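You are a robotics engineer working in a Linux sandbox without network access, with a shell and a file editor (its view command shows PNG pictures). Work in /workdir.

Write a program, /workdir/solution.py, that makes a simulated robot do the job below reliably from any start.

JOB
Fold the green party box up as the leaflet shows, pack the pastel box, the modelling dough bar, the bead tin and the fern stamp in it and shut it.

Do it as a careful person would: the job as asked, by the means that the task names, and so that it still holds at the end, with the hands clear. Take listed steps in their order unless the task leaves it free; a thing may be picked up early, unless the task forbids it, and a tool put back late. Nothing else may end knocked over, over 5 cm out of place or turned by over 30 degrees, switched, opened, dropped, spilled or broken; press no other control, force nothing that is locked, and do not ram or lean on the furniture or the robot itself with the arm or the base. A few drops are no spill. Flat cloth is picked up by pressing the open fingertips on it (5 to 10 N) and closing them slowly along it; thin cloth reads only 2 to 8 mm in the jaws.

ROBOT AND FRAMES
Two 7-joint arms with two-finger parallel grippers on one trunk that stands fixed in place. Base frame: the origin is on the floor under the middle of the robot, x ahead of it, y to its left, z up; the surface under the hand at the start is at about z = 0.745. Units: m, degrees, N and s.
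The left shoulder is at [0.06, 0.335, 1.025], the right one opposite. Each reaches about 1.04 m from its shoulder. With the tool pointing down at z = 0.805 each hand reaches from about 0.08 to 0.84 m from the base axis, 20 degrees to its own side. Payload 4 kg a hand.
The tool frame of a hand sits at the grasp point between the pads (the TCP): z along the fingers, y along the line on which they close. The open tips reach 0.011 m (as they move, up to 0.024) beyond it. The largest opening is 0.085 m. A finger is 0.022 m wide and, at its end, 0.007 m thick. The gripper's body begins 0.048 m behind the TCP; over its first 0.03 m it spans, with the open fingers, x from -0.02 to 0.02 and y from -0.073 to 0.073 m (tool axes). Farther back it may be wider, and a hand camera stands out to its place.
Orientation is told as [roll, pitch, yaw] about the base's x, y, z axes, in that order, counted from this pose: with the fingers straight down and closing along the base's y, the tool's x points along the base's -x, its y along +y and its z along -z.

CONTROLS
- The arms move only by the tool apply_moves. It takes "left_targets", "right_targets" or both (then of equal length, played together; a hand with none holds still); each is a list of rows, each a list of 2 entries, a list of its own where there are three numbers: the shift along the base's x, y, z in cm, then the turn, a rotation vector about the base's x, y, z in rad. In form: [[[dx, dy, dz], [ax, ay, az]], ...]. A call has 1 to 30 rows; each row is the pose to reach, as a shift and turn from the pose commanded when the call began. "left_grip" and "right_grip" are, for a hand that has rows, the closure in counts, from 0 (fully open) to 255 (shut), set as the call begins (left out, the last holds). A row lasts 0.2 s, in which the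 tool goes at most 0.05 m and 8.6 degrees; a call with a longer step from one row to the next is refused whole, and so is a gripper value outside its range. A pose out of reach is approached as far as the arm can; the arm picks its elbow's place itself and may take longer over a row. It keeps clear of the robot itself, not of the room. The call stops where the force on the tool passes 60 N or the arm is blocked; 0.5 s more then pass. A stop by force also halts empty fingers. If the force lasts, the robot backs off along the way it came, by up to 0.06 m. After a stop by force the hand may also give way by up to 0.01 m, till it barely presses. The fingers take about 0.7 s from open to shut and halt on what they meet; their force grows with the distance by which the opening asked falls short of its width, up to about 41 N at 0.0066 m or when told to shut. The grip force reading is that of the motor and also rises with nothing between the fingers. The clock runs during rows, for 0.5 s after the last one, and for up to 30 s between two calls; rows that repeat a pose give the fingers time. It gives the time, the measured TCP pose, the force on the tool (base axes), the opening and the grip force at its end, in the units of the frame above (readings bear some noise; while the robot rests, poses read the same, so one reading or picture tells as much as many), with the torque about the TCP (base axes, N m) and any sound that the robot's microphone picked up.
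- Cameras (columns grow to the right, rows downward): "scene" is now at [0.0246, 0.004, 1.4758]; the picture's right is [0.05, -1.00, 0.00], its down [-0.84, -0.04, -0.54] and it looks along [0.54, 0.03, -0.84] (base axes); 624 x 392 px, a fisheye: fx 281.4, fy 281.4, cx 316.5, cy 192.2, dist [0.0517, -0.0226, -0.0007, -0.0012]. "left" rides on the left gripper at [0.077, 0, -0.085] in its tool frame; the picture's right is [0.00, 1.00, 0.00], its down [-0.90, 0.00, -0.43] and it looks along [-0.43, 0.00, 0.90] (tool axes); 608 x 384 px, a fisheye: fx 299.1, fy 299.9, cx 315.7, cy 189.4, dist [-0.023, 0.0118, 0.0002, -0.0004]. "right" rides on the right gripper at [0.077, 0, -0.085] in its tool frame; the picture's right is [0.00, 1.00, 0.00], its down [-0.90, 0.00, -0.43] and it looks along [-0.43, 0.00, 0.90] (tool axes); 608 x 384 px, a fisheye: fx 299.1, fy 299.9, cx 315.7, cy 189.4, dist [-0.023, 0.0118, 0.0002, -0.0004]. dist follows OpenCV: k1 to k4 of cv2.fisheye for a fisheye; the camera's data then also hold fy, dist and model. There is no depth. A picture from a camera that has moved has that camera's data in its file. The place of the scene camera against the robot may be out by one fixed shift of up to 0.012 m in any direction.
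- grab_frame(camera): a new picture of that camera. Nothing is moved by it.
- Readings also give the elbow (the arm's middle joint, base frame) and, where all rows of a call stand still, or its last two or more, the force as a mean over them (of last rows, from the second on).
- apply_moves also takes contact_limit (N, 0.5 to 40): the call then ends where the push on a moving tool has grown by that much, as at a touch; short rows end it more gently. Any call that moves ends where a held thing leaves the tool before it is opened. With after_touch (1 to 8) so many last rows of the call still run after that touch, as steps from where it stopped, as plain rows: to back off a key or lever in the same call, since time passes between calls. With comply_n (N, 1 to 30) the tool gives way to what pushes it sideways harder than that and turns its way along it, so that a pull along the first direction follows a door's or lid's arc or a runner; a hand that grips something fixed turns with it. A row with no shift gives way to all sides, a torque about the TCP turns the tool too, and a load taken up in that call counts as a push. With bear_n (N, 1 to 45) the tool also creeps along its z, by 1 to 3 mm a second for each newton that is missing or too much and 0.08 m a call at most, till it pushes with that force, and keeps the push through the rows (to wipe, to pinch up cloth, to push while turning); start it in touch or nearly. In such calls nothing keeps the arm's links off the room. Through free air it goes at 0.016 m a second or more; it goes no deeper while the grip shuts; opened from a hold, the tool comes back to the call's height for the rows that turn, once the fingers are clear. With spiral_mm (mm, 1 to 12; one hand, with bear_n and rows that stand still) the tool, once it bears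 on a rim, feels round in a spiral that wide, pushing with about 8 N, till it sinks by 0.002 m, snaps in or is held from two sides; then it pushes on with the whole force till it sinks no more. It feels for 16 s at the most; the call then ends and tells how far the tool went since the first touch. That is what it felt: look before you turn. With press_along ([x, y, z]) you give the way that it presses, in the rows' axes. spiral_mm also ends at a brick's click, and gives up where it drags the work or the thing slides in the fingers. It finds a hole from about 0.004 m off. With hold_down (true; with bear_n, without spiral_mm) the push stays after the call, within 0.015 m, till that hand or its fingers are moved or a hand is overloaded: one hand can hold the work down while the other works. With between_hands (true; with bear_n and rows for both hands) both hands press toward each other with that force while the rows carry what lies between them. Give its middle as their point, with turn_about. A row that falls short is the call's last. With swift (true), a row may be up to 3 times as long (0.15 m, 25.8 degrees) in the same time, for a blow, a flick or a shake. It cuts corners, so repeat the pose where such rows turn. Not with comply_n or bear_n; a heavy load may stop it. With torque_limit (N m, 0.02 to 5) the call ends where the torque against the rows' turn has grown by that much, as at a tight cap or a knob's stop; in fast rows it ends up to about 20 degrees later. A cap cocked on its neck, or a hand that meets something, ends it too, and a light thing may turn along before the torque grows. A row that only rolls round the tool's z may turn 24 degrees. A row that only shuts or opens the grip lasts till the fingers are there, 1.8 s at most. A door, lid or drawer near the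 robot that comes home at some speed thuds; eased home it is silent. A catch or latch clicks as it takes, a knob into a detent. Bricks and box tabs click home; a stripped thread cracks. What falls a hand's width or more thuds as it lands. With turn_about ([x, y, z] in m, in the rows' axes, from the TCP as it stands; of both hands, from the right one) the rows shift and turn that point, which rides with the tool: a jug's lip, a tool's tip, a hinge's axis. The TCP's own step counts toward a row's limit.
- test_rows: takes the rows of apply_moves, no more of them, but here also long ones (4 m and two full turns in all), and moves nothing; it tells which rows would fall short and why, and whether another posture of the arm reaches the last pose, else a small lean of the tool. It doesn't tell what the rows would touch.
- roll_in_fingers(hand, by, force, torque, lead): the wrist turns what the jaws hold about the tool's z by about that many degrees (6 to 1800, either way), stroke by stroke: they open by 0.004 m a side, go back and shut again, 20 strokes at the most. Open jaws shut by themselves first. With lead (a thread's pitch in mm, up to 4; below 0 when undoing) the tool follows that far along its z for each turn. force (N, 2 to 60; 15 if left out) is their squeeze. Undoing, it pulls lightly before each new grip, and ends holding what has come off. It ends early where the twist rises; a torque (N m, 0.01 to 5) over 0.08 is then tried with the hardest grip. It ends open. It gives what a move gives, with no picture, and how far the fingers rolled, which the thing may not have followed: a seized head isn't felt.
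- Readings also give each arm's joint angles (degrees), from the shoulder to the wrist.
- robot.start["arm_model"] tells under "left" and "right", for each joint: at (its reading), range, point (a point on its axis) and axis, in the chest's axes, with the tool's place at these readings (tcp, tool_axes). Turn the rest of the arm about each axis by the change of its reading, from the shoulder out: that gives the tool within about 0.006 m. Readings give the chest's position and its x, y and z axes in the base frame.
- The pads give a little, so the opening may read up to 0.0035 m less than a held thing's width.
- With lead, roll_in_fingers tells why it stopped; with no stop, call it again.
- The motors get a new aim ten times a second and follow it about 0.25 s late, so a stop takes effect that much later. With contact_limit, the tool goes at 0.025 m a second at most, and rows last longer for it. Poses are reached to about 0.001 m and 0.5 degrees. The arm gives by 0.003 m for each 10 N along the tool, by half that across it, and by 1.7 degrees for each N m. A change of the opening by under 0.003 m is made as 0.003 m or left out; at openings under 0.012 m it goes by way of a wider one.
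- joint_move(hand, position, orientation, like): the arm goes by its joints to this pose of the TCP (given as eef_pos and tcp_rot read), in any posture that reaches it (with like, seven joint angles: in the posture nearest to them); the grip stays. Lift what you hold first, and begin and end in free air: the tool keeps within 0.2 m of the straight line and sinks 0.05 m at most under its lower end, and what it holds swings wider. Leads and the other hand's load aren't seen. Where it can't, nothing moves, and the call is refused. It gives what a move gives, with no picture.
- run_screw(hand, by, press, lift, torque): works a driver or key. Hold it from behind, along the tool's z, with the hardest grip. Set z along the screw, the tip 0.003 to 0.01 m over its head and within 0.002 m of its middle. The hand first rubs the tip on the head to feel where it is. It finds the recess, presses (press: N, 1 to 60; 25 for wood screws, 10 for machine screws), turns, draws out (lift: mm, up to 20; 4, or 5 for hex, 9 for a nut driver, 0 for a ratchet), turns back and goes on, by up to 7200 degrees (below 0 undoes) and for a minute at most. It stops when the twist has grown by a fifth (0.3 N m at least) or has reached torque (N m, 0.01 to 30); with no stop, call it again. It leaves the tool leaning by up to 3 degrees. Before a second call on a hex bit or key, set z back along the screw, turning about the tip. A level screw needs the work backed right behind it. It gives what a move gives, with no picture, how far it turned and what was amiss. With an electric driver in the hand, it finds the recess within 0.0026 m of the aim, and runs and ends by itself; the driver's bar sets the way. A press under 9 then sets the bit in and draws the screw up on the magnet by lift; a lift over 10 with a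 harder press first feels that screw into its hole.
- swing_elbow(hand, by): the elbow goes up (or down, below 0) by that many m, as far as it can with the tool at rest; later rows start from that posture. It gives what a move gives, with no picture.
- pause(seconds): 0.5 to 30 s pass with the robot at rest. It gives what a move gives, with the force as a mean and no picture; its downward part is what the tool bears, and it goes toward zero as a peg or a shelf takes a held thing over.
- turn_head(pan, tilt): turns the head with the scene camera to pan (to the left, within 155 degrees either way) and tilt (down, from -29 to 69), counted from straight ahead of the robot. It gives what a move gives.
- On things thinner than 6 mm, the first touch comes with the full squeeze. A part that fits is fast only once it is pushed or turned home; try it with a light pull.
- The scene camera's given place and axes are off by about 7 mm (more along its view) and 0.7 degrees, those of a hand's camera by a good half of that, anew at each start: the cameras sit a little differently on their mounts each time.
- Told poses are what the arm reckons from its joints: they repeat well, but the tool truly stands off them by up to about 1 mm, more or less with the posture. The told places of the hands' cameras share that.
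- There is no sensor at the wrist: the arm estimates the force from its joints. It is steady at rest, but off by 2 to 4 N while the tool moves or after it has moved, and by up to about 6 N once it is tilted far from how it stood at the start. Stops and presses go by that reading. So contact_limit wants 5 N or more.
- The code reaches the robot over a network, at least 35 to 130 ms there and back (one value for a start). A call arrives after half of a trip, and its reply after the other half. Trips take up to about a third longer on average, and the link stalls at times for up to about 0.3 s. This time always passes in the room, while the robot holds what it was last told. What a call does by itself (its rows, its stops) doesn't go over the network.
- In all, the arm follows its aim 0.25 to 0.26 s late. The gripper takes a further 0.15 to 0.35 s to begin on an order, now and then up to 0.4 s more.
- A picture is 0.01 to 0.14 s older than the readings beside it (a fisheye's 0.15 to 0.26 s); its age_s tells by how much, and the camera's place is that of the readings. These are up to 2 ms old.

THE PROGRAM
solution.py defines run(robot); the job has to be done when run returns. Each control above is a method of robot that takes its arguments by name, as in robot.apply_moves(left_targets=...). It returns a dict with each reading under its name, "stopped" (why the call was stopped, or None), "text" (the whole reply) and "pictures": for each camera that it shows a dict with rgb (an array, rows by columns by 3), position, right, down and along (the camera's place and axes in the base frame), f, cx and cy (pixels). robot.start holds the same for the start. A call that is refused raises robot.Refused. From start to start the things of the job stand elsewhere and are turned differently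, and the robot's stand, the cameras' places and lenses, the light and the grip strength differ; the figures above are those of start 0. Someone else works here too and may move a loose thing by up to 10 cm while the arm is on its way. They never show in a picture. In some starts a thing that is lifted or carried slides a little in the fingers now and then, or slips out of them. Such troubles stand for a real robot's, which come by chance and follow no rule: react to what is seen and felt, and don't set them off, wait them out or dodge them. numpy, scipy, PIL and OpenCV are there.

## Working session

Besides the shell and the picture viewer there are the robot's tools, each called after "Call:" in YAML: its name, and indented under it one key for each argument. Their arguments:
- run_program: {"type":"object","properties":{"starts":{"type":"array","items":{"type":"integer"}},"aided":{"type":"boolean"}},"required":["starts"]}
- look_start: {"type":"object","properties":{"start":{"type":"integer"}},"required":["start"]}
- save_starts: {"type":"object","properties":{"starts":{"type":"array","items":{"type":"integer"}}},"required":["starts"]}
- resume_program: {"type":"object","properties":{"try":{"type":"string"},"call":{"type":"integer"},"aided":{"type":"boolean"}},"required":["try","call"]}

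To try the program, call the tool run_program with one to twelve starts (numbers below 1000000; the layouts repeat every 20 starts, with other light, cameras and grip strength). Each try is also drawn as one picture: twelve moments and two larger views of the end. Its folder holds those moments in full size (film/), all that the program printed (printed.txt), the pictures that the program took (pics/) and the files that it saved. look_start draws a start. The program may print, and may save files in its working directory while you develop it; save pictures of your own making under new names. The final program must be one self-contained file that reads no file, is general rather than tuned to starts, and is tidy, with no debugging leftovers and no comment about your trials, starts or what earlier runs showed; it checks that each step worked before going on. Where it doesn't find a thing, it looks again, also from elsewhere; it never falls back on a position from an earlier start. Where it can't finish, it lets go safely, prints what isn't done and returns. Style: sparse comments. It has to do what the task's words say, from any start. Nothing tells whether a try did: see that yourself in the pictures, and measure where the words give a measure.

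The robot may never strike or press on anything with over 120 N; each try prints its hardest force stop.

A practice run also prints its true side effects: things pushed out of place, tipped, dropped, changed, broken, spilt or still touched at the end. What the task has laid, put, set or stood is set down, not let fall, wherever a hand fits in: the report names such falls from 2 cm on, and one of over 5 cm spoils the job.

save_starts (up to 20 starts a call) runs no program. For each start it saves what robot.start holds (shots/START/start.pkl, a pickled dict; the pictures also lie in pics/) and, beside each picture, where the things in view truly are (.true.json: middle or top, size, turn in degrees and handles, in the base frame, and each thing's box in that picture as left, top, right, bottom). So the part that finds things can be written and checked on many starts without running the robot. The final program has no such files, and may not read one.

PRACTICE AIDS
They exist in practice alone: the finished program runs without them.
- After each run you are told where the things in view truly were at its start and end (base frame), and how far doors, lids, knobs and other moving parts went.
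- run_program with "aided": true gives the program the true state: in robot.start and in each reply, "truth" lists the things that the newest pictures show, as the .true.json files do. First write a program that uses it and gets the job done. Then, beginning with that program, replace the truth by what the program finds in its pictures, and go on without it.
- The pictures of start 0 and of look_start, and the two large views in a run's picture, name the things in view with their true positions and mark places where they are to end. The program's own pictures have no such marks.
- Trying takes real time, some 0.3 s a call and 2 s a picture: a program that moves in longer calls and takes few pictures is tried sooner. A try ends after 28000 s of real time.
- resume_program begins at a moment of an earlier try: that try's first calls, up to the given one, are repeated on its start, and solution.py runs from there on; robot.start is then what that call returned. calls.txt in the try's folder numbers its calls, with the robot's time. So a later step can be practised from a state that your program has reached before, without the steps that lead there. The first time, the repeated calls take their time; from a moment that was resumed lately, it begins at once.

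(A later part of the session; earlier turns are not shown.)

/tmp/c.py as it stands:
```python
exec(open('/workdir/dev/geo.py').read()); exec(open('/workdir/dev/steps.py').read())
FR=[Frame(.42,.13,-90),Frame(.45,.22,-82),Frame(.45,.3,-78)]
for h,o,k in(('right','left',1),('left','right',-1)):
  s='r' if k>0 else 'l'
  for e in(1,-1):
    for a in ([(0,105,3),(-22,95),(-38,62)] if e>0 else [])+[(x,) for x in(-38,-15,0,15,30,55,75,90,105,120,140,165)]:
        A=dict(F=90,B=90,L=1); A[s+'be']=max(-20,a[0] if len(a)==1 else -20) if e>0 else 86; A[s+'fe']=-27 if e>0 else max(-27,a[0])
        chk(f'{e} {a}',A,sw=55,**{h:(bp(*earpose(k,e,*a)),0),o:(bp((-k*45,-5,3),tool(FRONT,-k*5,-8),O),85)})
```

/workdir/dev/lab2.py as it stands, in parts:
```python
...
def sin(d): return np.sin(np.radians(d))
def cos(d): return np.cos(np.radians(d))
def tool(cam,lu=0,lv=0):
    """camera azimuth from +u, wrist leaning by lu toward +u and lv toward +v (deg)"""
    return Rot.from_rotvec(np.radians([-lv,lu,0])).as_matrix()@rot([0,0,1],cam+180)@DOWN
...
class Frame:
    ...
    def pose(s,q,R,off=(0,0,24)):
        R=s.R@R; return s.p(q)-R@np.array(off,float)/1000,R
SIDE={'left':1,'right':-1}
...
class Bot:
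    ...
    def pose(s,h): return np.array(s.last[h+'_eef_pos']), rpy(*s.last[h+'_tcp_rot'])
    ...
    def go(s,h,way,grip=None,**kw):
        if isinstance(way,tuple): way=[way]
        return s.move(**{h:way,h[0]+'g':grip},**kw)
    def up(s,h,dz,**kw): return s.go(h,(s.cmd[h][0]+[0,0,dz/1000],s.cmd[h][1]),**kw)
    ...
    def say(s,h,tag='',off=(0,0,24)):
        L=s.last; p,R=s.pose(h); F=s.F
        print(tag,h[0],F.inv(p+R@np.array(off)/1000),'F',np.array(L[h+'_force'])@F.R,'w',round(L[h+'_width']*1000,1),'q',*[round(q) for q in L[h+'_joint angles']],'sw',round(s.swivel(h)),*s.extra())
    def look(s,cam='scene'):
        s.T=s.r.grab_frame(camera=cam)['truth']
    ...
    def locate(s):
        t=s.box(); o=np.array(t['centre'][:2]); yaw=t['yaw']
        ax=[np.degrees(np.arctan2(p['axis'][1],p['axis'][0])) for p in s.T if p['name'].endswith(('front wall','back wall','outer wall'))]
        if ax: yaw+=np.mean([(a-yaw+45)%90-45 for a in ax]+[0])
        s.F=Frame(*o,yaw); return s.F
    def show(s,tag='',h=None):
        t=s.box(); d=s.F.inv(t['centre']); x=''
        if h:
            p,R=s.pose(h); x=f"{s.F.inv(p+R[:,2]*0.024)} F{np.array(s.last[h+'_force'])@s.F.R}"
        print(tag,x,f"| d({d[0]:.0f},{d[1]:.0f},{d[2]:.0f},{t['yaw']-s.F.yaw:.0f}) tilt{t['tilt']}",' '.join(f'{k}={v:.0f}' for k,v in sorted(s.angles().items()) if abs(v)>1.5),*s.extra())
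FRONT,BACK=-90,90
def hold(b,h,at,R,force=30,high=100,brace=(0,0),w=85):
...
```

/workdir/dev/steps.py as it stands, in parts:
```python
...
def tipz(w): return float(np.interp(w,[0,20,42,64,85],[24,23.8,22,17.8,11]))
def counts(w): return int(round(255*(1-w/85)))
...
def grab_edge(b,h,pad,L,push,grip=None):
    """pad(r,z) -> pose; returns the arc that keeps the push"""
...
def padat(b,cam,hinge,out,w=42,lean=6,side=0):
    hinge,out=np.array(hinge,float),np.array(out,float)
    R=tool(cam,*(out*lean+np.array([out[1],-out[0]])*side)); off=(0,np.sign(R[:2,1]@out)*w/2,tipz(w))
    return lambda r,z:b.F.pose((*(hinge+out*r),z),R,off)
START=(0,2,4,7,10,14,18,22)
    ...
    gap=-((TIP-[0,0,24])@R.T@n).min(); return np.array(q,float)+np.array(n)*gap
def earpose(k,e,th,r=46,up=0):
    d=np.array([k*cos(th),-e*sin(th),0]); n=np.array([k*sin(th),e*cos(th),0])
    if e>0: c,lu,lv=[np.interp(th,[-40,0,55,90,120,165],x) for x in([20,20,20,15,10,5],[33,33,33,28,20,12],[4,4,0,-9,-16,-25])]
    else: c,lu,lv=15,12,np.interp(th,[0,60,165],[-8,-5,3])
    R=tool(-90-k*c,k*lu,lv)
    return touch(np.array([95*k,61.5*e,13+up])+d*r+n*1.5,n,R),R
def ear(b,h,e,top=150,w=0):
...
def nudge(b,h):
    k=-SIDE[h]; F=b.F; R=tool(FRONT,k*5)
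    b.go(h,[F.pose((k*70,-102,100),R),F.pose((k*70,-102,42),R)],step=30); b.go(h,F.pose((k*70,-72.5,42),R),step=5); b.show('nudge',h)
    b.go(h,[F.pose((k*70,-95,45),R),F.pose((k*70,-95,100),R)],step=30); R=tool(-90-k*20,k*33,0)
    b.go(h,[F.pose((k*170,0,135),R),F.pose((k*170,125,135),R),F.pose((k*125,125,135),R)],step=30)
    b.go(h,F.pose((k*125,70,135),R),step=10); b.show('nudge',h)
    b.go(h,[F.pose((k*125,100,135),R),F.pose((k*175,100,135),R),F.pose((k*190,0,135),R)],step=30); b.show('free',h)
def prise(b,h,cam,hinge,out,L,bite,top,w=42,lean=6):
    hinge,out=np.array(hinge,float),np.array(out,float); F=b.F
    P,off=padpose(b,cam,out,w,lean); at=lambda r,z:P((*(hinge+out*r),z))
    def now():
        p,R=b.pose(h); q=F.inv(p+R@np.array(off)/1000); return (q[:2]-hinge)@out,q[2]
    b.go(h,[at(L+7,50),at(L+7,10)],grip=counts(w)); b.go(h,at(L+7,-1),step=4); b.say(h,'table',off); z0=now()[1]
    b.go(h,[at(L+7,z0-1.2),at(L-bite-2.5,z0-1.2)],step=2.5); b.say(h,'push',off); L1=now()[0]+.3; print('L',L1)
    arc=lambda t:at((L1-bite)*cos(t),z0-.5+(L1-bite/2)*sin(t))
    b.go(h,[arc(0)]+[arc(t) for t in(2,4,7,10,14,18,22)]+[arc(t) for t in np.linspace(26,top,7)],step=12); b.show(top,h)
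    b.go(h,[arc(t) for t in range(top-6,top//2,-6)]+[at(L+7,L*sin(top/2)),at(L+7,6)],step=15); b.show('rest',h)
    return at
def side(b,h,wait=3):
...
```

```bash
cd /workdir; python3 - <<'E'
s=open('/workdir/dev/steps.py').read()
s=s.replace("in([20,20,20,15,10,5],[33,33,33,28,20,12],[4,4,0,-9,-16,-25])]","in([15,15,10,10,10,10],[36,36,36,30,20,12],[0,0,-5,-11,-17,-26])]")
s=s.replace("else: c,lu,lv=15,12,np.interp(th,[0,60,165],[-8,-5,3])","else: c,lu,lv=10,np.interp(th,[0,60],[2,8]),5")
s=s.replace("def earpose(k,e,th,r=46,up=0):","def earpose(k,e,th,r=48,up=0):")
open('/workdir/dev/steps.py','w').write(s)
E
sed -i 's/o:(bp((-k\*45,-5,3),tool(FRONT,-k\*5,-8),O),85)/o:(bp((-k*190,0,3),tool(90+k*60,-k*10,0),O),85)/' /tmp/c.py; python3 /tmp/c.py | sed 's/[lr]i\/[a-z]*[+-]1:[-0-9]*//g; s/[lr][bf]e\/\(pad\|fing\)[+-]1:[-0-9]*//g' | cut -c1-220
```

```text
1 (0, 105, 3) | r:  | l: lo/pad+1:6 lt/pad+1:4    | hands 343
1 (-22, 95) | r:  | l: lo/pad+1:6 lt/pad+1:4    | hands 323
1 (-38, 62) | r:  | l: lo/pad+1:6 lt/pad+1:4    | hands 277
1 (-38,) | r:  | l: lo/pad+1:6 lt/pad+1:4    | hands 264
1 (-15,) | r:    | l: lo/pad+1:6 lt/pad+1:4    | hands 281
1 (0,) | r:    | l: lo/pad+1:6 lt/pad+1:4    | hands 287
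1 (15,) | r:     | l: lo/pad+1:6 lt/pad+1:4    | hands 288
1 (30,) | r:    ro/pad-1:5 | l: lo/pad+1:6 lt/pad+1:4    | hands 287
1 (55,) | r:    ro/pad-1:6 | l: lo/pad+1:6 lt/pad+1:4    | hands 279
1 (75,) | r:    ro/pad-1:6 | l: lo/pad+1:6 lt/pad+1:4    | hands 261
1 (90,) | r:   ro/pad-1:6 | l: lo/pad+1:6 lt/pad+1:4    | hands 242
1 (105,) | r:   ro/pad-1:6 | l: lo/pad+1:6 lt/pad+1:4    | hands 220
1 (120,) | r:   | l: lo/pad+1:6 lt/pad+1:4    | hands 199
1 (140,) | r:    | l: lo/pad+1:6 lt/pad+1:4    | hands 178
1 (165,) | r:    | l: lo/pad+1:6 lt/pad+1:4    | hands 156
-1 (-38,) | r:  | l: lo/pad+1:6 lt/pad+1:4    | hands 223
-1 (-15,) | r:   rfe/knu+1:1   | l: lo/pad+1:6 lt/pad+1:4    | hands 235
-1 (0,) | r:   rfe/knu+1:2   | l: lo/pad+1:6 lt/pad+1:4    | hands 238
-1 (15,) | r:   rfe/knu+1:3  | l: lo/pad+1:6 lt/pad+1:4    | hands 241
-1 (30,) | r:   rfe/knu+1:5 | l: lo/pad+1:6 lt/pad+1:4    | hands 241
-1 (55,) | r:   | l: lo/pad+1:6 lt/pad+1:4    | hands 233
-1 (75,) | r:   rw/block:6 | l: lo/pad+1:6 lt/pad+1:4    | hands 219
-1 (90,) | r:    rw/block:0 | l: lo/pad+1:6 lt/pad+1:4    | hands 208
-1 (105,) | r:      rw/block:-1 | l: lo/pad+1:6 lt/pad+1:4    | hands 196
-1 (120,) | r:    rw/block:-1 | l: lo/pad+1:6 lt/pad+1:4    | hands 183
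-1 (140,) | r: L/block:5    | l: lo/pad+1:6 lt/pad+1:4    | hands 165
-1 (165,) | r:     rfe/knu-1:5 | l: lo/pad+1:6 lt/pad+1:4    | hands 151
1 (0, 105, 3) | l: [y0.3 d=0.530 q4=89 q6=60 q7=170] | r: ro/pad-1:6 rt/pad-1:4    | hands 343
1 (-22, 95) | l:  | r: ro/pad-1:6 rt/pad-1:4    | hands 323
1 (-38, 62) | l:  | r: ro/pad-1:6 rt/pad-1:4    | hands 277
1 (-38,) | l:  | r: ro/pad-1:6 rt/pad-1:4    | hands 264
1 (-15,) | l:    | r: ro/pad-1:6 rt/pad-1:4    | hands 281
1 (0,) | l:    | r: ro/pad-1:6 rt/pad-1:4    | hands 287
1 (15,) | l:     | r: ro/pad-1:6 rt/pad-1:4    | hands 288
1 (30,) | l:    lo/pad+1:5 | r: ro/pad-1:6 rt/pad-1:4    | hands 287
1 (55,) | l:    lo/pad+1:6 | r: ro/pad-1:6 rt/pad-1:4    | hands 279
1 (75,) | l:    lo/pad+1:6 | r: ro/pad-1:6 rt/pad-1:4    | hands 261
1 (90,) | l:   lo/pad+1:6 | r: ro/pad-1:6 rt/pad-1:4    | hands 242
1 (105,) | l:   lo/pad+1:6 | r: ro/pad-1:6 rt/pad-1:4    | hands 220
1 (120,) | l:   | r: ro/pad-1:6 rt/pad-1:4    | hands 199
1 (140,) | l:    | r: ro/pad-1:6 rt/pad-1:4    | hands 178
1 (165,) | l:    | r: ro/pad-1:6 rt/pad-1:4    | hands 156
-1 (-38,) | l:  | r: ro/pad-1:6 rt/pad-1:4    | hands 223
-1 (-15,) | l:     lfe/knu-1:1 | r: ro/pad-1:6 rt/pad-1:4    | hands 235
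-1 (0,) | l:     lfe/knu-1:2 | r: ro/pad-1:6 rt/pad-1:4    | hands 238
-1 (15,) | l:    lfe/knu-1:3 | r: ro/pad-1:6 rt/pad-1:4    | hands 241
-1 (30,) | l:   lfe/knu-1:5 | r: ro/pad-1:6 rt/pad-1:4    | hands 241
-1 (55,) | l:   | r: ro/pad-1:6 rt/pad-1:4    | hands 233
-1 (75,) | l:   lw/block:6 | r: ro/pad-1:6 rt/pad-1:4    | hands 219
-1 (90,) | l:    lw/block:0 | r: ro/pad-1:6 rt/pad-1:4    | hands 208
-1 (105,) | l:      lw/block:-1 | r: ro/pad-1:6 rt/pad-1:4    | hands 196
-1 (120,) | l:    lw/block:-1 | r: ro/pad-1:6 rt/pad-1:4    | hands 183
-1 (140,) | l: L/block:5    | r: ro/pad-1:6 rt/pad-1:4    | hands 165
-1 (165,) | l:   lfe/knu+1:5   | r: ro/pad-1:6 rt/pad-1:4    | hands 151
```

```bash
cd /workdir; python3 - <<'E'
s=open('/workdir/dev/steps.py').read()
s=s.replace("else: c,lu,lv=10,np.interp(th,[0,60],[2,8]),5","else: c,lu,lv=10,np.interp(th,[-40,60],[0,8]),np.interp(th,[-40,0,60,130,165],[2,-3,-6,-6,-1])")
s=s.replace("[95*k,61.5*e,13+up]","[95*k,61.5*e,14.5-1.5*e+up]")
i=s.index('def prise')
s=s[:i]+'''def side(b,h):
    k=-SIDE[h]; F=b.F
    def fing(u,z,w,lean,y):
        R=tool(FRONT,k*lean); return F.pose((k*u,0,z),R,(0,np.sign(R[0,1])*k*y,tipz(w)))
    b.go(h,F.pose((k*200,0,120),tool(FRONT,k*6)),grip=128); b.look(h); F=b.locate()
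    at=padat(b,FRONT,(k*161,0),(k,0)); arc=grab_edge(b,h,at,60,10)
    b.go(h,[arc(t) for t in START+(27,32,38,45,52)],step=12); b.show(52,h)
    b.go(h,[arc(t) for t in range(46,26,-6)]+[at(68,27),at(68,6)],step=15); b.show('rest',h)
    rad=lambda t:np.interp(t,[3,24],[117,112])
    arc=lambda t:at(rad(t)*cos(t)+1.5*sin(t)-62.7,rad(t)*sin(t))
    b.go(h,[arc(t) for t in range(3,86,4)],step=12); b.show(84,h)
    b.go(h,[arc(t) for t in range(78,40,-6)],step=15); b.show('down',h)
    w=25; inn=lambda u,z,lean=35:fing(u,z,w,lean,-w/2)
    b.go(h,[fing(190,125,42,6,21),inn(215,120,10)],step=20); b.go(h,[inn(222,110,20),inn(222,60,25)],grip=counts(w),step=20); b.show('under',h); b.say(h)
    for way in([(200,60,30),(170,78),(140,88)],[(117,85),(102,82),(92,79)],[(84,73)],[(80,65)],[(79,58)]):
        b.go(h,[inn(*x) for x in way],step=8); b.show(way[-1],h)
    b.say(h)
    outer=lambda u,z,w,lean:fing(u,z,w,lean,w/2)
    for z,w,lean in((40,25,30),(36,25,25),(33,22,18),(30,19,12),(26,15,4),(20,12,0),(14,12,0)):
        b.go(h,outer(100.3,z,w,lean),grip=counts(w),step=4); b.show('z%d w%d'%(z,w),h)
        if b.last[h+'_force'][2]>35: break
    b.go(h,[b.cmd[h]]*2,grip=255); b.show('shut',h); b.say(h)
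    b.go(h,[b.cmd[h]]*2,grip=counts(30)); b.show('open',h)
    b.up(h,100,step=15); b.show('up',h); b.look(h); b.show()
def lift(b,h,dz=120): b.up(h,25,step=6); b.up(h,dz-25)
'''
open('/workdir/dev/steps.py','w').write(s)
E
cat dev/lab2.py dev/steps.py > solution.py; cat >> solution.py <<'E'
def run(robot):
    b=Bot(robot); b.look(); F=b.locate(); b.show()
    b.go('left',[F.pose((-120,170,230),tool(BACK)),F.pose((-200,100,170),tool(20)),F.pose((-220,60,150),tool(-70,-15))]); b.look('left'); F=b.locate()
    ear(b,'left',1,166); ear(b,'left',-1,162)
    b.go('left',[F.pose((-190,0,120),tool(0)),F.pose((-190,0,110),tool(150))],grip=0); hold(b,'left',(-190,0),tool(150,-10,0),35)
    lift(b,'right'); b.go('right',[F.pose((200,20,140),tool(150)),F.pose((220,60,150),tool(255,15))],grip=255); b.look('right'); F=b.locate()
    ear(b,'right',1,166); ear(b,'right',-1,162); nudge(b,'right')
    R=tool(FRONT,10,-10); b.go('right',F.pose((120,-20,140),R)); hold(b,'right',(38,0),R,35,high=130,w=0)
    lift(b,'left'); b.go('left',F.pose((-200,0,120),tool(30)))
    side(b,'left')
E
```

```text
(no output)
```

Call:
resume_program:
  try: "038_start19"
  call: 70
  aided: true

```text
start 19: the program ran to its end; ended at 337 s after 85 calls; force stops 0; side effects: party box is still touched; picture: runs/039_start19/film.png
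truly, at the start (base frame, m): green party box middle [0.453, 0.192, 0.746], turned -84.0 degrees; pastel box middle [0.511, -0.138, 0.762], turned -13.0 degrees; green party box inside top [0.457, 0.193, 0.748], turned -84.0 degrees; modelling dough bar middle [0.599, -0.16, 0.763], turned -20.0 degrees; bead tin middle [0.483, -0.226, 0.762], turned -21.0 degrees; fern stamp middle [0.572, -0.252, 0.763], turned -10.0 degrees; green party box right back ear middle [0.555, 0.08, 0.746], turned to 0.0 degrees (shut 90.0, open 0.0); green party box back wall middle [0.543, 0.202, 0.746], turned to -0.0 degrees (shut 90.0, open 0.0); green party box right outer wall middle [0.467, 0.065, 0.746], turned to 0.0 degrees (shut 90.0, open 0.0); green party box right wall top middle [0.471, 0.032, 0.746], turned to 0.0 degrees (shut 90.0, open 0.0); green party box right lid wing middle [0.645, 0.104, 0.746], turned to 0.0 degrees (shut 90.0, open 0.0); green party box lid middle [0.632, 0.212, 0.746], turned to -0.0 degrees (shut 90.0, open 0.0); green party box right inner wall middle [0.474, 0.0, 0.746], turned to 0.0 degrees (shut 90.0, open 0.0); green party box right front ear middle [0.377, 0.061, 0.746], turned to -0.0 degrees (shut 90.0, open 0.0); green party box front wall middle [0.363, 0.182, 0.746], turned to 0.0 degrees (shut 90.0, open 0.0); green party box left back ear middle [0.528, 0.324, 0.746], turned to 0.0 degrees (shut 90.0, open 0.0)
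truly, at the end (base frame, m): green party box middle [0.449, 0.192, 0.746], turned -83.0 degrees; pastel box middle [0.511, -0.138, 0.762], turned -13.0 degrees; green party box inside top [0.453, 0.193, 0.748], turned -83.0 degrees; modelling dough bar middle [0.599, -0.16, 0.763], turned -20.0 degrees; bead tin middle [0.483, -0.226, 0.762], turned -21.0 degrees; fern stamp middle [0.572, -0.252, 0.763], turned -10.0 degrees; green party box right front ear middle [0.426, 0.091, 0.776], turned to 83.4 degrees (shut 90.0, open 0.0); green party box left inner wall middle [0.435, 0.302, 0.816], turned to 36.5 degrees (shut 90.0, open 0.0); green party box right back ear middle [0.498, 0.1, 0.777], turned to 82.8 degrees (shut 90.0, open 0.0); green party box front wall middle [0.386, 0.184, 0.776], turned to 86.8 degrees (shut 90.0, open 0.0); green party box left lid wing middle [0.503, 0.309, 0.867], turned to 0.3 degrees (shut 90.0, open 0.0); green party box back wall middle [0.512, 0.201, 0.776], turned to 86.1 degrees (shut 90.0, open 0.0); green party box right outer wall middle [0.466, 0.066, 0.747], turned to 0.1 degrees (shut 90.0, open 0.0); green party box left wall top middle [0.432, 0.326, 0.795], turned to 56.9 degrees (shut 90.0, open 0.0); green party box left front ear middle [0.401, 0.285, 0.776], turned to 84.3 degrees (shut 90.0, open 0.0); green party box left back ear middle [0.472, 0.294, 0.777], turned to 83.7 degrees (shut 90.0, open 0.0)
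truly, parts that move: green party box right back ear turns from 90 (shut) to 0 (open) degrees: 0 at the start, -40.7 to 160.7 on the way, 82.8 at the end; green party box back wall turns from 90 (shut) to 0 (open) degrees: -0 at the start, -0 to 151.2 on the way, 86.1 at the end; green party box right outer wall turns from 90 (shut) to 0 (open) degrees: 0 at the start, 0 to 1.1 on the way, 0.1 at the end; green party box right wall top turns from 90 (shut) to 0 (open) degrees: 0 at the start, -0.3 to 0 on the way, -0.3 at the end; green party box right lid wing turns from 90 (shut) to 0 (open) degrees: 0 at the start, 0 to 1 on the way, 1 at the end; green party box lid turns from 90 (shut) to 0 (open) degrees: -0 at the start, -0.1 to 8.6 on the way, 0.7 at the end; green party box right inner wall turns from 90 (shut) to 0 (open) degrees: 0 at the start, 0 to 0.3 on the way, 0.2 at the end; green party box right front ear turns from 90 (shut) to 0 (open) degrees: -0 at the start, -50.1 to 161.5 on the way, 83.4 at the end
```

```bash
cd /workdir; ./L | grep -v '^hold' | sed 's/tilt0//'; tail -1 runs/039_start19/calls.txt
```

```text
/workdir/runs/039_start19/
  | d(0,0,2,0)  B=90 F=91 rbe=-19 rfe=-27 taken
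30 [-144.1   49.7   12.6] F[-0.2  1.4  2.4] | d(0,0,2,0)  lbe=29 rbe=-19 rfe=-27
90 [-106.1   13.6   12.4] F[-2.7 -0.1 -0.3] | d(0,0,2,0)  lbe=88 lfe=-27 rfe=-27
130 [-73.6  17.7  12.3] F[-1.  -1.9  1.1] | d(0,0,2,0)  B=87 F=91 lbe=127 lfe=-26 rfe=-26
166 [-51.8  37.6  12.7] F[-1.1 -1.   0.8] | d(0,0,2,0)  B=80 F=91 lbe=161 rfe=-26
 l [-51.8  37.6  12.7] F [-1.1 -1.   0.8] w 0.0 q -39 75 -80 139 118 70 54 sw 73
free [-134.7   -2.9   92.4] F[ 1.6 -1.9  0.1] | d(0,0,2,-1)  lbe=84 lfe=-26 rbe=-19 rfe=-26
30 [-145.1  -50.3   15. ] F[-0.5 -1.9  1.2] | d(-1,0,2,-1)  lbe=84 lfe=26 rbe=-19 rfe=-26
90 [-110.   -13.4   15.4] F[-1.5 -1.1  0.2] | d(-1,1,2,-1)  lbe=84 lfe=87 rbe=-19 rfe=-26
130 [-76.4 -14.9  15. ] F[-1.5 -0.1  1.2] | d(-1,1,2,-1)  F=91 lbe=84 lfe=130 rbe=-19 rfe=-26
162 [-54.  -34.3  15. ] F[-0.3  2.9 -1.6] | d(-1,1,2,-1)  F=85 lbe=84 lfe=162 rbe=-19 rfe=-26
 l [-54.  -34.3  15. ] F [-0.3  2.9 -1.6] w 0.0 q -36 58 -71 126 73 50 84 sw 55
free [-137.     2.8   95. ] F[ 1.1 -1.5  1.3] | d(-1,1,2,-1)  lbe=84 lfe=84 rbe=-19 rfe=-26
  !!16.5mm 0.7deg r [193.3 -11.7  -2.4] F [-0.2 -0.1 -1.7] w 85.3 q 27 46 -11 97 -2 32 -86 sw 9
30 [143.7  48.9  13.3] F[ 0.8  3.9 -0.4] | d(0,0,2,-0)  lbe=84 lfe=84 rbe=32
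90 [105.6  12.9  12.8] F[ 0.2  0.5 -0.2] | d(0,0,2,-0)  lfe=84 rbe=88 rfe=-26
130 [73.9 16.8 13.2] F[ 0.7  0.3 -0.5] | d(0,0,2,-0)  B=83 F=85 lfe=84 rbe=125 rfe=-26
166 [51.1 37.4 13.5] F[-1.1  0.  -0.3] | d(0,0,2,-0)  B=79 F=85 lbe=84 lfe=84 rbe=161
 r [51.1 37.4 13.5] F [-1.1  0.  -0.3] w 0.0 q 44 49 -15 97 72 21 60 sw 12
free [134.6  -4.2  93.2] F[-1.5 -0.  -0.3] | d(1,-0,2,-0)  lbe=84 lfe=84 rbe=83 rfe=-26
30 [144.5 -50.8  17.1] F[-0.5 -2.3 -0.3] | d(1,-0,2,-0)  lbe=84 lfe=84 rbe=83 rfe=28
90 [110.  -13.6  16.6] F[ 1.7 -1.8 -1. ] | d(1,1,2,-0)  lbe=84 lfe=84 rbe=83 rfe=88
130 [ 76.  -15.1  16.7] F[1.8 0.1 0.5] | d(1,1,2,-0)  F=91 lbe=84 lfe=84 rbe=83 rfe=130
162 [ 53.7 -34.2  16.4] F[-0.6  2.4  0.4] | d(1,1,2,-0)  F=86 lbe=84 lfe=84 rbe=83 rfe=162
 r [ 53.7 -34.2  16.4] F [-0.6  2.4  0.4] w 0.0 q 23 61 -52 82 51 54 92 sw 45
free [136.4   2.8  96.4] F[ 0.  -0.4 -0.2] | d(1,1,2,-0)  lbe=84 lfe=84 rbe=83 rfe=84
nudge [ 70.4 -72.8  41.6] F[-0.3 -2.4  1.1] | d(1,1,2,-0)  F=91 lbe=84 lfe=84 rbe=83 rfe=84
nudge [125.5  69.9 135.1] F[-0.2  0.6 -0.1] | d(1,1,2,-0)  lbe=84 lfe=84 rbe=83
free [190.7  -0.1 134.7] F[-1.4  0.7 -0.4] | d(1,1,2,-0)  lbe=84 lfe=84 rfe=84
push r 53.4 edge 58.8 z -0.1 z0 0.6 f 8.8
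52 [-178.3    0.9   45. ] F[-10.2   0.1   6.2] | d(0,0,1,-0)  B=91 F=91 lbe=83 lfe=84 li=37 lt=13 rbe=83 rfe=83
rest [-208.3    0.3    4.8] F[0.2 1.1 0.5] | d(0,0,1,-0)  B=91 F=91 lbe=83 lfe=84 li=14 rbe=83 rfe=83
84 [-92.6  -0.5 110.1] F[-2.7 -1.3  0. ] | d(0,0,1,-0)  B=87 F=88 lfe=87 li=27 lo=66 lt=9 rbe=83 rfe=83
down [-162.    -0.4   73.4] F[-1.   0.2  1.9] | d(0,0,1,-0)  B=87 F=88 lfe=84 li=17 lo=36 lt=2 rbe=83 rfe=83
under [-233.5   -0.3   52.2] F[ 0.4 -1.4  1.1] | d(0,0,1,-0)  B=87 F=88 li=15 lo=30 rbe=83 rfe=83
 l [-233.5   -0.3   52.2] F [ 0.4 -1.4  1.1] w 25.2 q -77 78 -90 110 59 70 144 sw 82
(140, 88) [-150.3   -0.5   78.5] F[-3.2  0.7 -0.4] | d(0,0,1,-0)  B=86 F=87 lfe=86 li=21 lo=61 lt=5 rbe=83 rfe=83
(92, 79) [-102.9   -0.2   69.7] F[-3.4 -2.4  2.1] | d(0,0,1,-0)  B=86 F=87 lbe=90 lfe=90 li=26 lo=90 lt=10 rbe=83 rfe=83
(84, 73) [-96.6  -0.4  65.3] F[-5.9 -3.4  6.8] | d(0,0,1,-0)  B=86 F=87 lbe=90 lfe=90 li=32 lo=90 lt=27 rbe=83 rfe=83
(80, 65) [-91.    0.1  57.9] F[-5.4  0.5  6.4] | d(0,0,1,-0)  B=86 F=87 lbe=90 lfe=90 li=31 lo=90 lt=56 rbe=83 rfe=83
(79, 58) [-89.1   0.2  50.9] F[-2.  -1.7  7. ] | d(0,0,1,-0)  B=86 F=87 lbe=90 lfe=90 li=30 lo=90 lt=77 rbe=83 rfe=83
 l [-89.1   0.2  50.9] F [-2.  -1.7  7. ] w 25.6 q -66 81 -87 118 61 55 130 sw 82
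z40 w25 [-89.1  -0.2  46. ] F[ 2.2 -1.   5.3] | d(0,0,1,-0)  B=86 F=87 lbe=89 lfe=89 li=28 lo=89 lt=93 rbe=83 rfe=83
z36 w25 [-88.3  -0.1  41.1] F[-0.8  0.3  6.6] | d(0,0,1,-0)  B=86 F=87 lbe=89 lfe=89 li=34 lo=89 lt=98 rbe=83 rfe=83
z33 w22 [-89.4  -0.1  36.5] F[-2.  -1.4  7.6] | d(0,0,1,-0)  B=86 F=87 lbe=89 lfe=89 li=49 lo=89 lt=98 rbe=83 rfe=83
z30 w19 [-90.7  -0.2  31.9] F[-0.3 -1.3  6.9] | d(0,0,1,-0)  B=86 F=87 lbe=90 lfe=89 li=61 lo=89 lt=98 rbe=83 rfe=83
z26 w15 [-90.4  -0.5  29.3] F[-0.7 -1.5 12.2] | d(0,0,1,-0)  B=86 F=87 lbe=89 lfe=89 li=63 lo=89 lt=98 rbe=83 rfe=83
z20 w12 [-90.3  -0.2  28.5] F[ 0.3 -4.2 23.4] | d(0,0,1,-0)  B=86 F=87 lbe=89 lfe=89 li=63 lo=89 lt=98 rbe=83 rfe=83
z14 w12 [-90.4  -0.2  28.5] F[-2.2 -6.6 38.5] | d(0,0,1,-0)  B=86 F=87 lbe=89 lfe=89 li=64 lo=89 lt=97 rbe=83 rfe=83
shut [-90.4  -0.1  28.5] F[-2.2 -6.5 38.4] | d(0,0,1,-0)  B=86 F=87 lbe=89 lfe=89 li=64 lo=89 lt=97 rbe=83 rfe=83
 l [-90.4  -0.1  28.5] F [-2.2 -6.5 38.4] w 20.0 q -37 61 -74 117 68 64 102 sw 59
  !!15.4mm 1.3deg l [-89.8  -0.1  28.8] F [0.  0.9 1. ] w 30.4 q -38 61 -74 117 68 63 102 sw 59
open [-89.8  -0.1  28.8] F[0.  0.9 1. ] | d(0,0,1,-0)  B=86 F=87 lbe=89 lfe=89 li=60 lo=88 lt=92 rbe=83 rfe=83
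  !!16.9mm 1.3deg l [-94.4   0.1 112.4] F [-0.2  1.2 -0.1] w 30.4 q -41 53 -83 112 57 72 110 sw 59
up [-94.4   0.1 112.4] F[-0.2  1.2 -0.1] | d(0,0,1,-0)  B=86 F=87 lbe=84 lfe=84 li=36 lt=57 rbe=83 rfe=83
  | d(0,0,1,-0)  B=86 F=87 lbe=84 lfe=84 li=36 lt=57 rbe=83 rfe=83
155 337.4 s grab_frame
```

```bash
cd /workdir; cat dev/lab2.py dev/steps.py > solution.py; cat >> solution.py <<'E'
def run(robot):
    b=Bot(robot); h='left'; k=-1; b.look(h); F=b.locate(); b.show('start',h)
    def fing(u,z,w,lean,y):
        R=tool(FRONT,k*lean); return F.pose((k*u,0,z),R,(0,np.sign(R[0,1])*k*y,tipz(w)))
    outer=lambda u,z,w,lean:fing(u,z,w,lean,w/2)
    b.cmd[h]=outer(100.3,40,25,30)
    for z,w,lean in((35,30,20),(27,34,10),(20,34,3),(20,26,1),(20,19,0),(20,13,0)):
        b.go(h,outer(100.3,z,w,lean),grip=counts(w),step=4); b.show('z%d w%d'%(z,w),h)
    b.go(h,[b.cmd[h]]*2,grip=255); b.show('shut',h); b.say(h)
    b.go(h,[b.cmd[h]]*2,grip=counts(30)); b.show('open',h)
    b.up(h,100,step=15); b.show('up',h); b.look(h); b.show()
E
```

```text
(no output)
```

Call:
resume_program:
  try: "039_start19"
  call: 145
  aided: true

```text
start 19: the program ran to its end; ended at 338 s after 11 calls; force stops 0; side effects: party box is still touched; picture: runs/040_start19/film.png
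truly, at the start (base frame, m): green party box middle [0.453, 0.192, 0.746], turned -84.0 degrees; pastel box middle [0.511, -0.138, 0.762], turned -13.0 degrees; green party box inside top [0.457, 0.193, 0.748], turned -84.0 degrees; modelling dough bar middle [0.599, -0.16, 0.763], turned -20.0 degrees; bead tin middle [0.483, -0.226, 0.762], turned -21.0 degrees; fern stamp middle [0.572, -0.252, 0.763], turned -10.0 degrees; green party box right back ear middle [0.555, 0.08, 0.746], turned to 0.0 degrees (shut 90.0, open 0.0); green party box back wall middle [0.543, 0.202, 0.746], turned to -0.0 degrees (shut 90.0, open 0.0); green party box right outer wall middle [0.467, 0.065, 0.746], turned to 0.0 degrees (shut 90.0, open 0.0); green party box right wall top middle [0.471, 0.032, 0.746], turned to 0.0 degrees (shut 90.0, open 0.0); green party box right lid wing middle [0.645, 0.104, 0.746], turned to 0.0 degrees (shut 90.0, open 0.0); green party box lid middle [0.632, 0.212, 0.746], turned to -0.0 degrees (shut 90.0, open 0.0); green party box right inner wall middle [0.474, 0.0, 0.746], turned to 0.0 degrees (shut 90.0, open 0.0); green party box right front ear middle [0.377, 0.061, 0.746], turned to -0.0 degrees (shut 90.0, open 0.0); green party box front wall middle [0.363, 0.182, 0.746], turned to 0.0 degrees (shut 90.0, open 0.0); green party box left back ear middle [0.528, 0.324, 0.746], turned to 0.0 degrees (shut 90.0, open 0.0)
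truly, at the end (base frame, m): green party box middle [0.449, 0.193, 0.746], turned -83.0 degrees; pastel box middle [0.511, -0.138, 0.762], turned -13.0 degrees; green party box inside top [0.453, 0.193, 0.748], turned -83.0 degrees; modelling dough bar middle [0.599, -0.16, 0.763], turned -20.0 degrees; bead tin middle [0.483, -0.226, 0.762], turned -21.0 degrees; fern stamp middle [0.572, -0.252, 0.763], turned -10.0 degrees; green party box right front ear middle [0.426, 0.091, 0.776], turned to 83.4 degrees (shut 90.0, open 0.0); green party box right back ear middle [0.498, 0.1, 0.777], turned to 82.8 degrees (shut 90.0, open 0.0); green party box front wall middle [0.386, 0.185, 0.776], turned to 86.8 degrees (shut 90.0, open 0.0); green party box left lid wing middle [0.503, 0.31, 0.867], turned to 0.3 degrees (shut 90.0, open 0.0); green party box back wall middle [0.512, 0.201, 0.776], turned to 86.0 degrees (shut 90.0, open 0.0); green party box left wall top middle [0.437, 0.287, 0.806], turned to 78.0 degrees (shut 90.0, open 0.0); green party box right outer wall middle [0.466, 0.066, 0.747], turned to 0.1 degrees (shut 90.0, open 0.0); green party box left inner wall middle [0.437, 0.283, 0.778], turned to 101.1 degrees (shut 90.0, open 0.0); green party box left outer wall middle [0.436, 0.29, 0.776], turned to 89.6 degrees (shut 90.0, open 0.0); green party box left front ear middle [0.401, 0.282, 0.776], turned to 89.5 degrees (shut 90.0, open 0.0)
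truly, parts that move: green party box right back ear turns from 90 (shut) to 0 (open) degrees: 0 at the start, -19.4 to 160.7 on the way, 82.8 at the end; green party box back wall turns from 90 (shut) to 0 (open) degrees: -0 at the start, -0 to 90.8 on the way, 86 at the end; green party box right outer wall turns from 90 (shut) to 0 (open) degrees: 0 at the start, 0 to 0.1 on the way, 0.1 at the end; green party box right wall top turns from 90 (shut) to 0 (open) degrees: 0 at the start, -0.3 to 0 on the way, -0.3 at the end; green party box right lid wing turns from 90 (shut) to 0 (open) degrees: 0 at the start, 0 to 1 on the way, 1 at the end; green party box lid turns from 90 (shut) to 0 (open) degrees: -0 at the start, -0 to 0.8 on the way, 0.7 at the end; green party box right inner wall turns from 90 (shut) to 0 (open) degrees: 0 at the start, 0 to 0.3 on the way, 0.2 at the end; green party box right front ear turns from 90 (shut) to 0 (open) degrees: -0 at the start, -26.6 to 161.5 on the way, 83.4 at the end
```

```bash
cd /workdir; ./L | grep -v '^hold' | sed 's/tilt0//'
```

```text
/workdir/runs/040_start19/
start [-88.6  -0.5  45.9] F[ 2.2 -1.   5.3] | d(0,0,1,-0)  B=86 F=87 lbe=89 lfe=89 li=28 lo=89 lt=94 rbe=83 rfe=83
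z35 w30 [-85.7  -0.5  38.3] F[ 1.9 -1.8  3.3] | d(0,0,1,-0)  B=86 F=87 lbe=89 lfe=89 li=31 lo=88 lt=97 rbe=83 rfe=83
z27 w34 [-83.5  -0.4  28. ] F[ 0.4 -0.5  3.8] | d(0,0,1,-0)  B=86 F=87 lbe=89 lfe=89 li=41 lo=88 lt=98 rbe=83 rfe=83
z20 w34 [-83.4  -0.1  18. ] F[2.2 1.1 3.1] | d(0,0,1,-0)  B=86 F=87 lbe=89 lfe=89 li=50 lo=89 lt=98 rbe=83 rfe=83
z20 w26 [-87.5  -0.7  18.2] F[ 1.6 -0.2  1.4] | d(0,0,1,-0)  B=86 F=87 lbe=89 lfe=89 li=60 lo=89 lt=98 rbe=83 rfe=83
z20 w19 [-89.    0.   18.7] F[ 6.  -1.2  1.9] | d(0,0,1,-0)  B=86 F=87 lbe=89 lfe=89 li=68 lo=89 lt=94 rbe=83 rfe=83
z20 w13 [-92.2  -0.1  20.2] F[ 5.7 -1.5  4.9] | d(-1,0,1,-0)  B=86 F=87 lbe=89 lfe=90 li=94 lo=89 lt=76 rbe=83 rfe=83
shut [-95.5  -0.1  20.1] F[ 2.2 -1.3  4.2] | d(-1,0,1,-0)  B=86 F=87 lbe=90 lfe=90 li=109 lo=90 lt=71 rbe=83 rfe=83
 l [-95.5  -0.1  20.1] F [ 2.2 -1.3  4.2] w 9.2 q -37 61 -73 117 70 63 101 sw 59
open [-95.4  -0.4  20.5] F[ 1.7 -0.6  0.1] | d(-1,0,1,-0)  B=86 F=87 lbe=90 lfe=90 li=102 lo=90 lt=77 rbe=83 rfe=83
up [-94.3  -0.4 118.1] F[ 1.4  0.9 -0.9] | d(-1,0,1,-0)  B=86 F=87 lfe=90 li=101 lo=90 lt=78 rbe=83 rfe=83
  | d(-1,0,1,-0)  B=86 F=87 lfe=90 li=101 lo=90 lt=78 rbe=83 rfe=83
```

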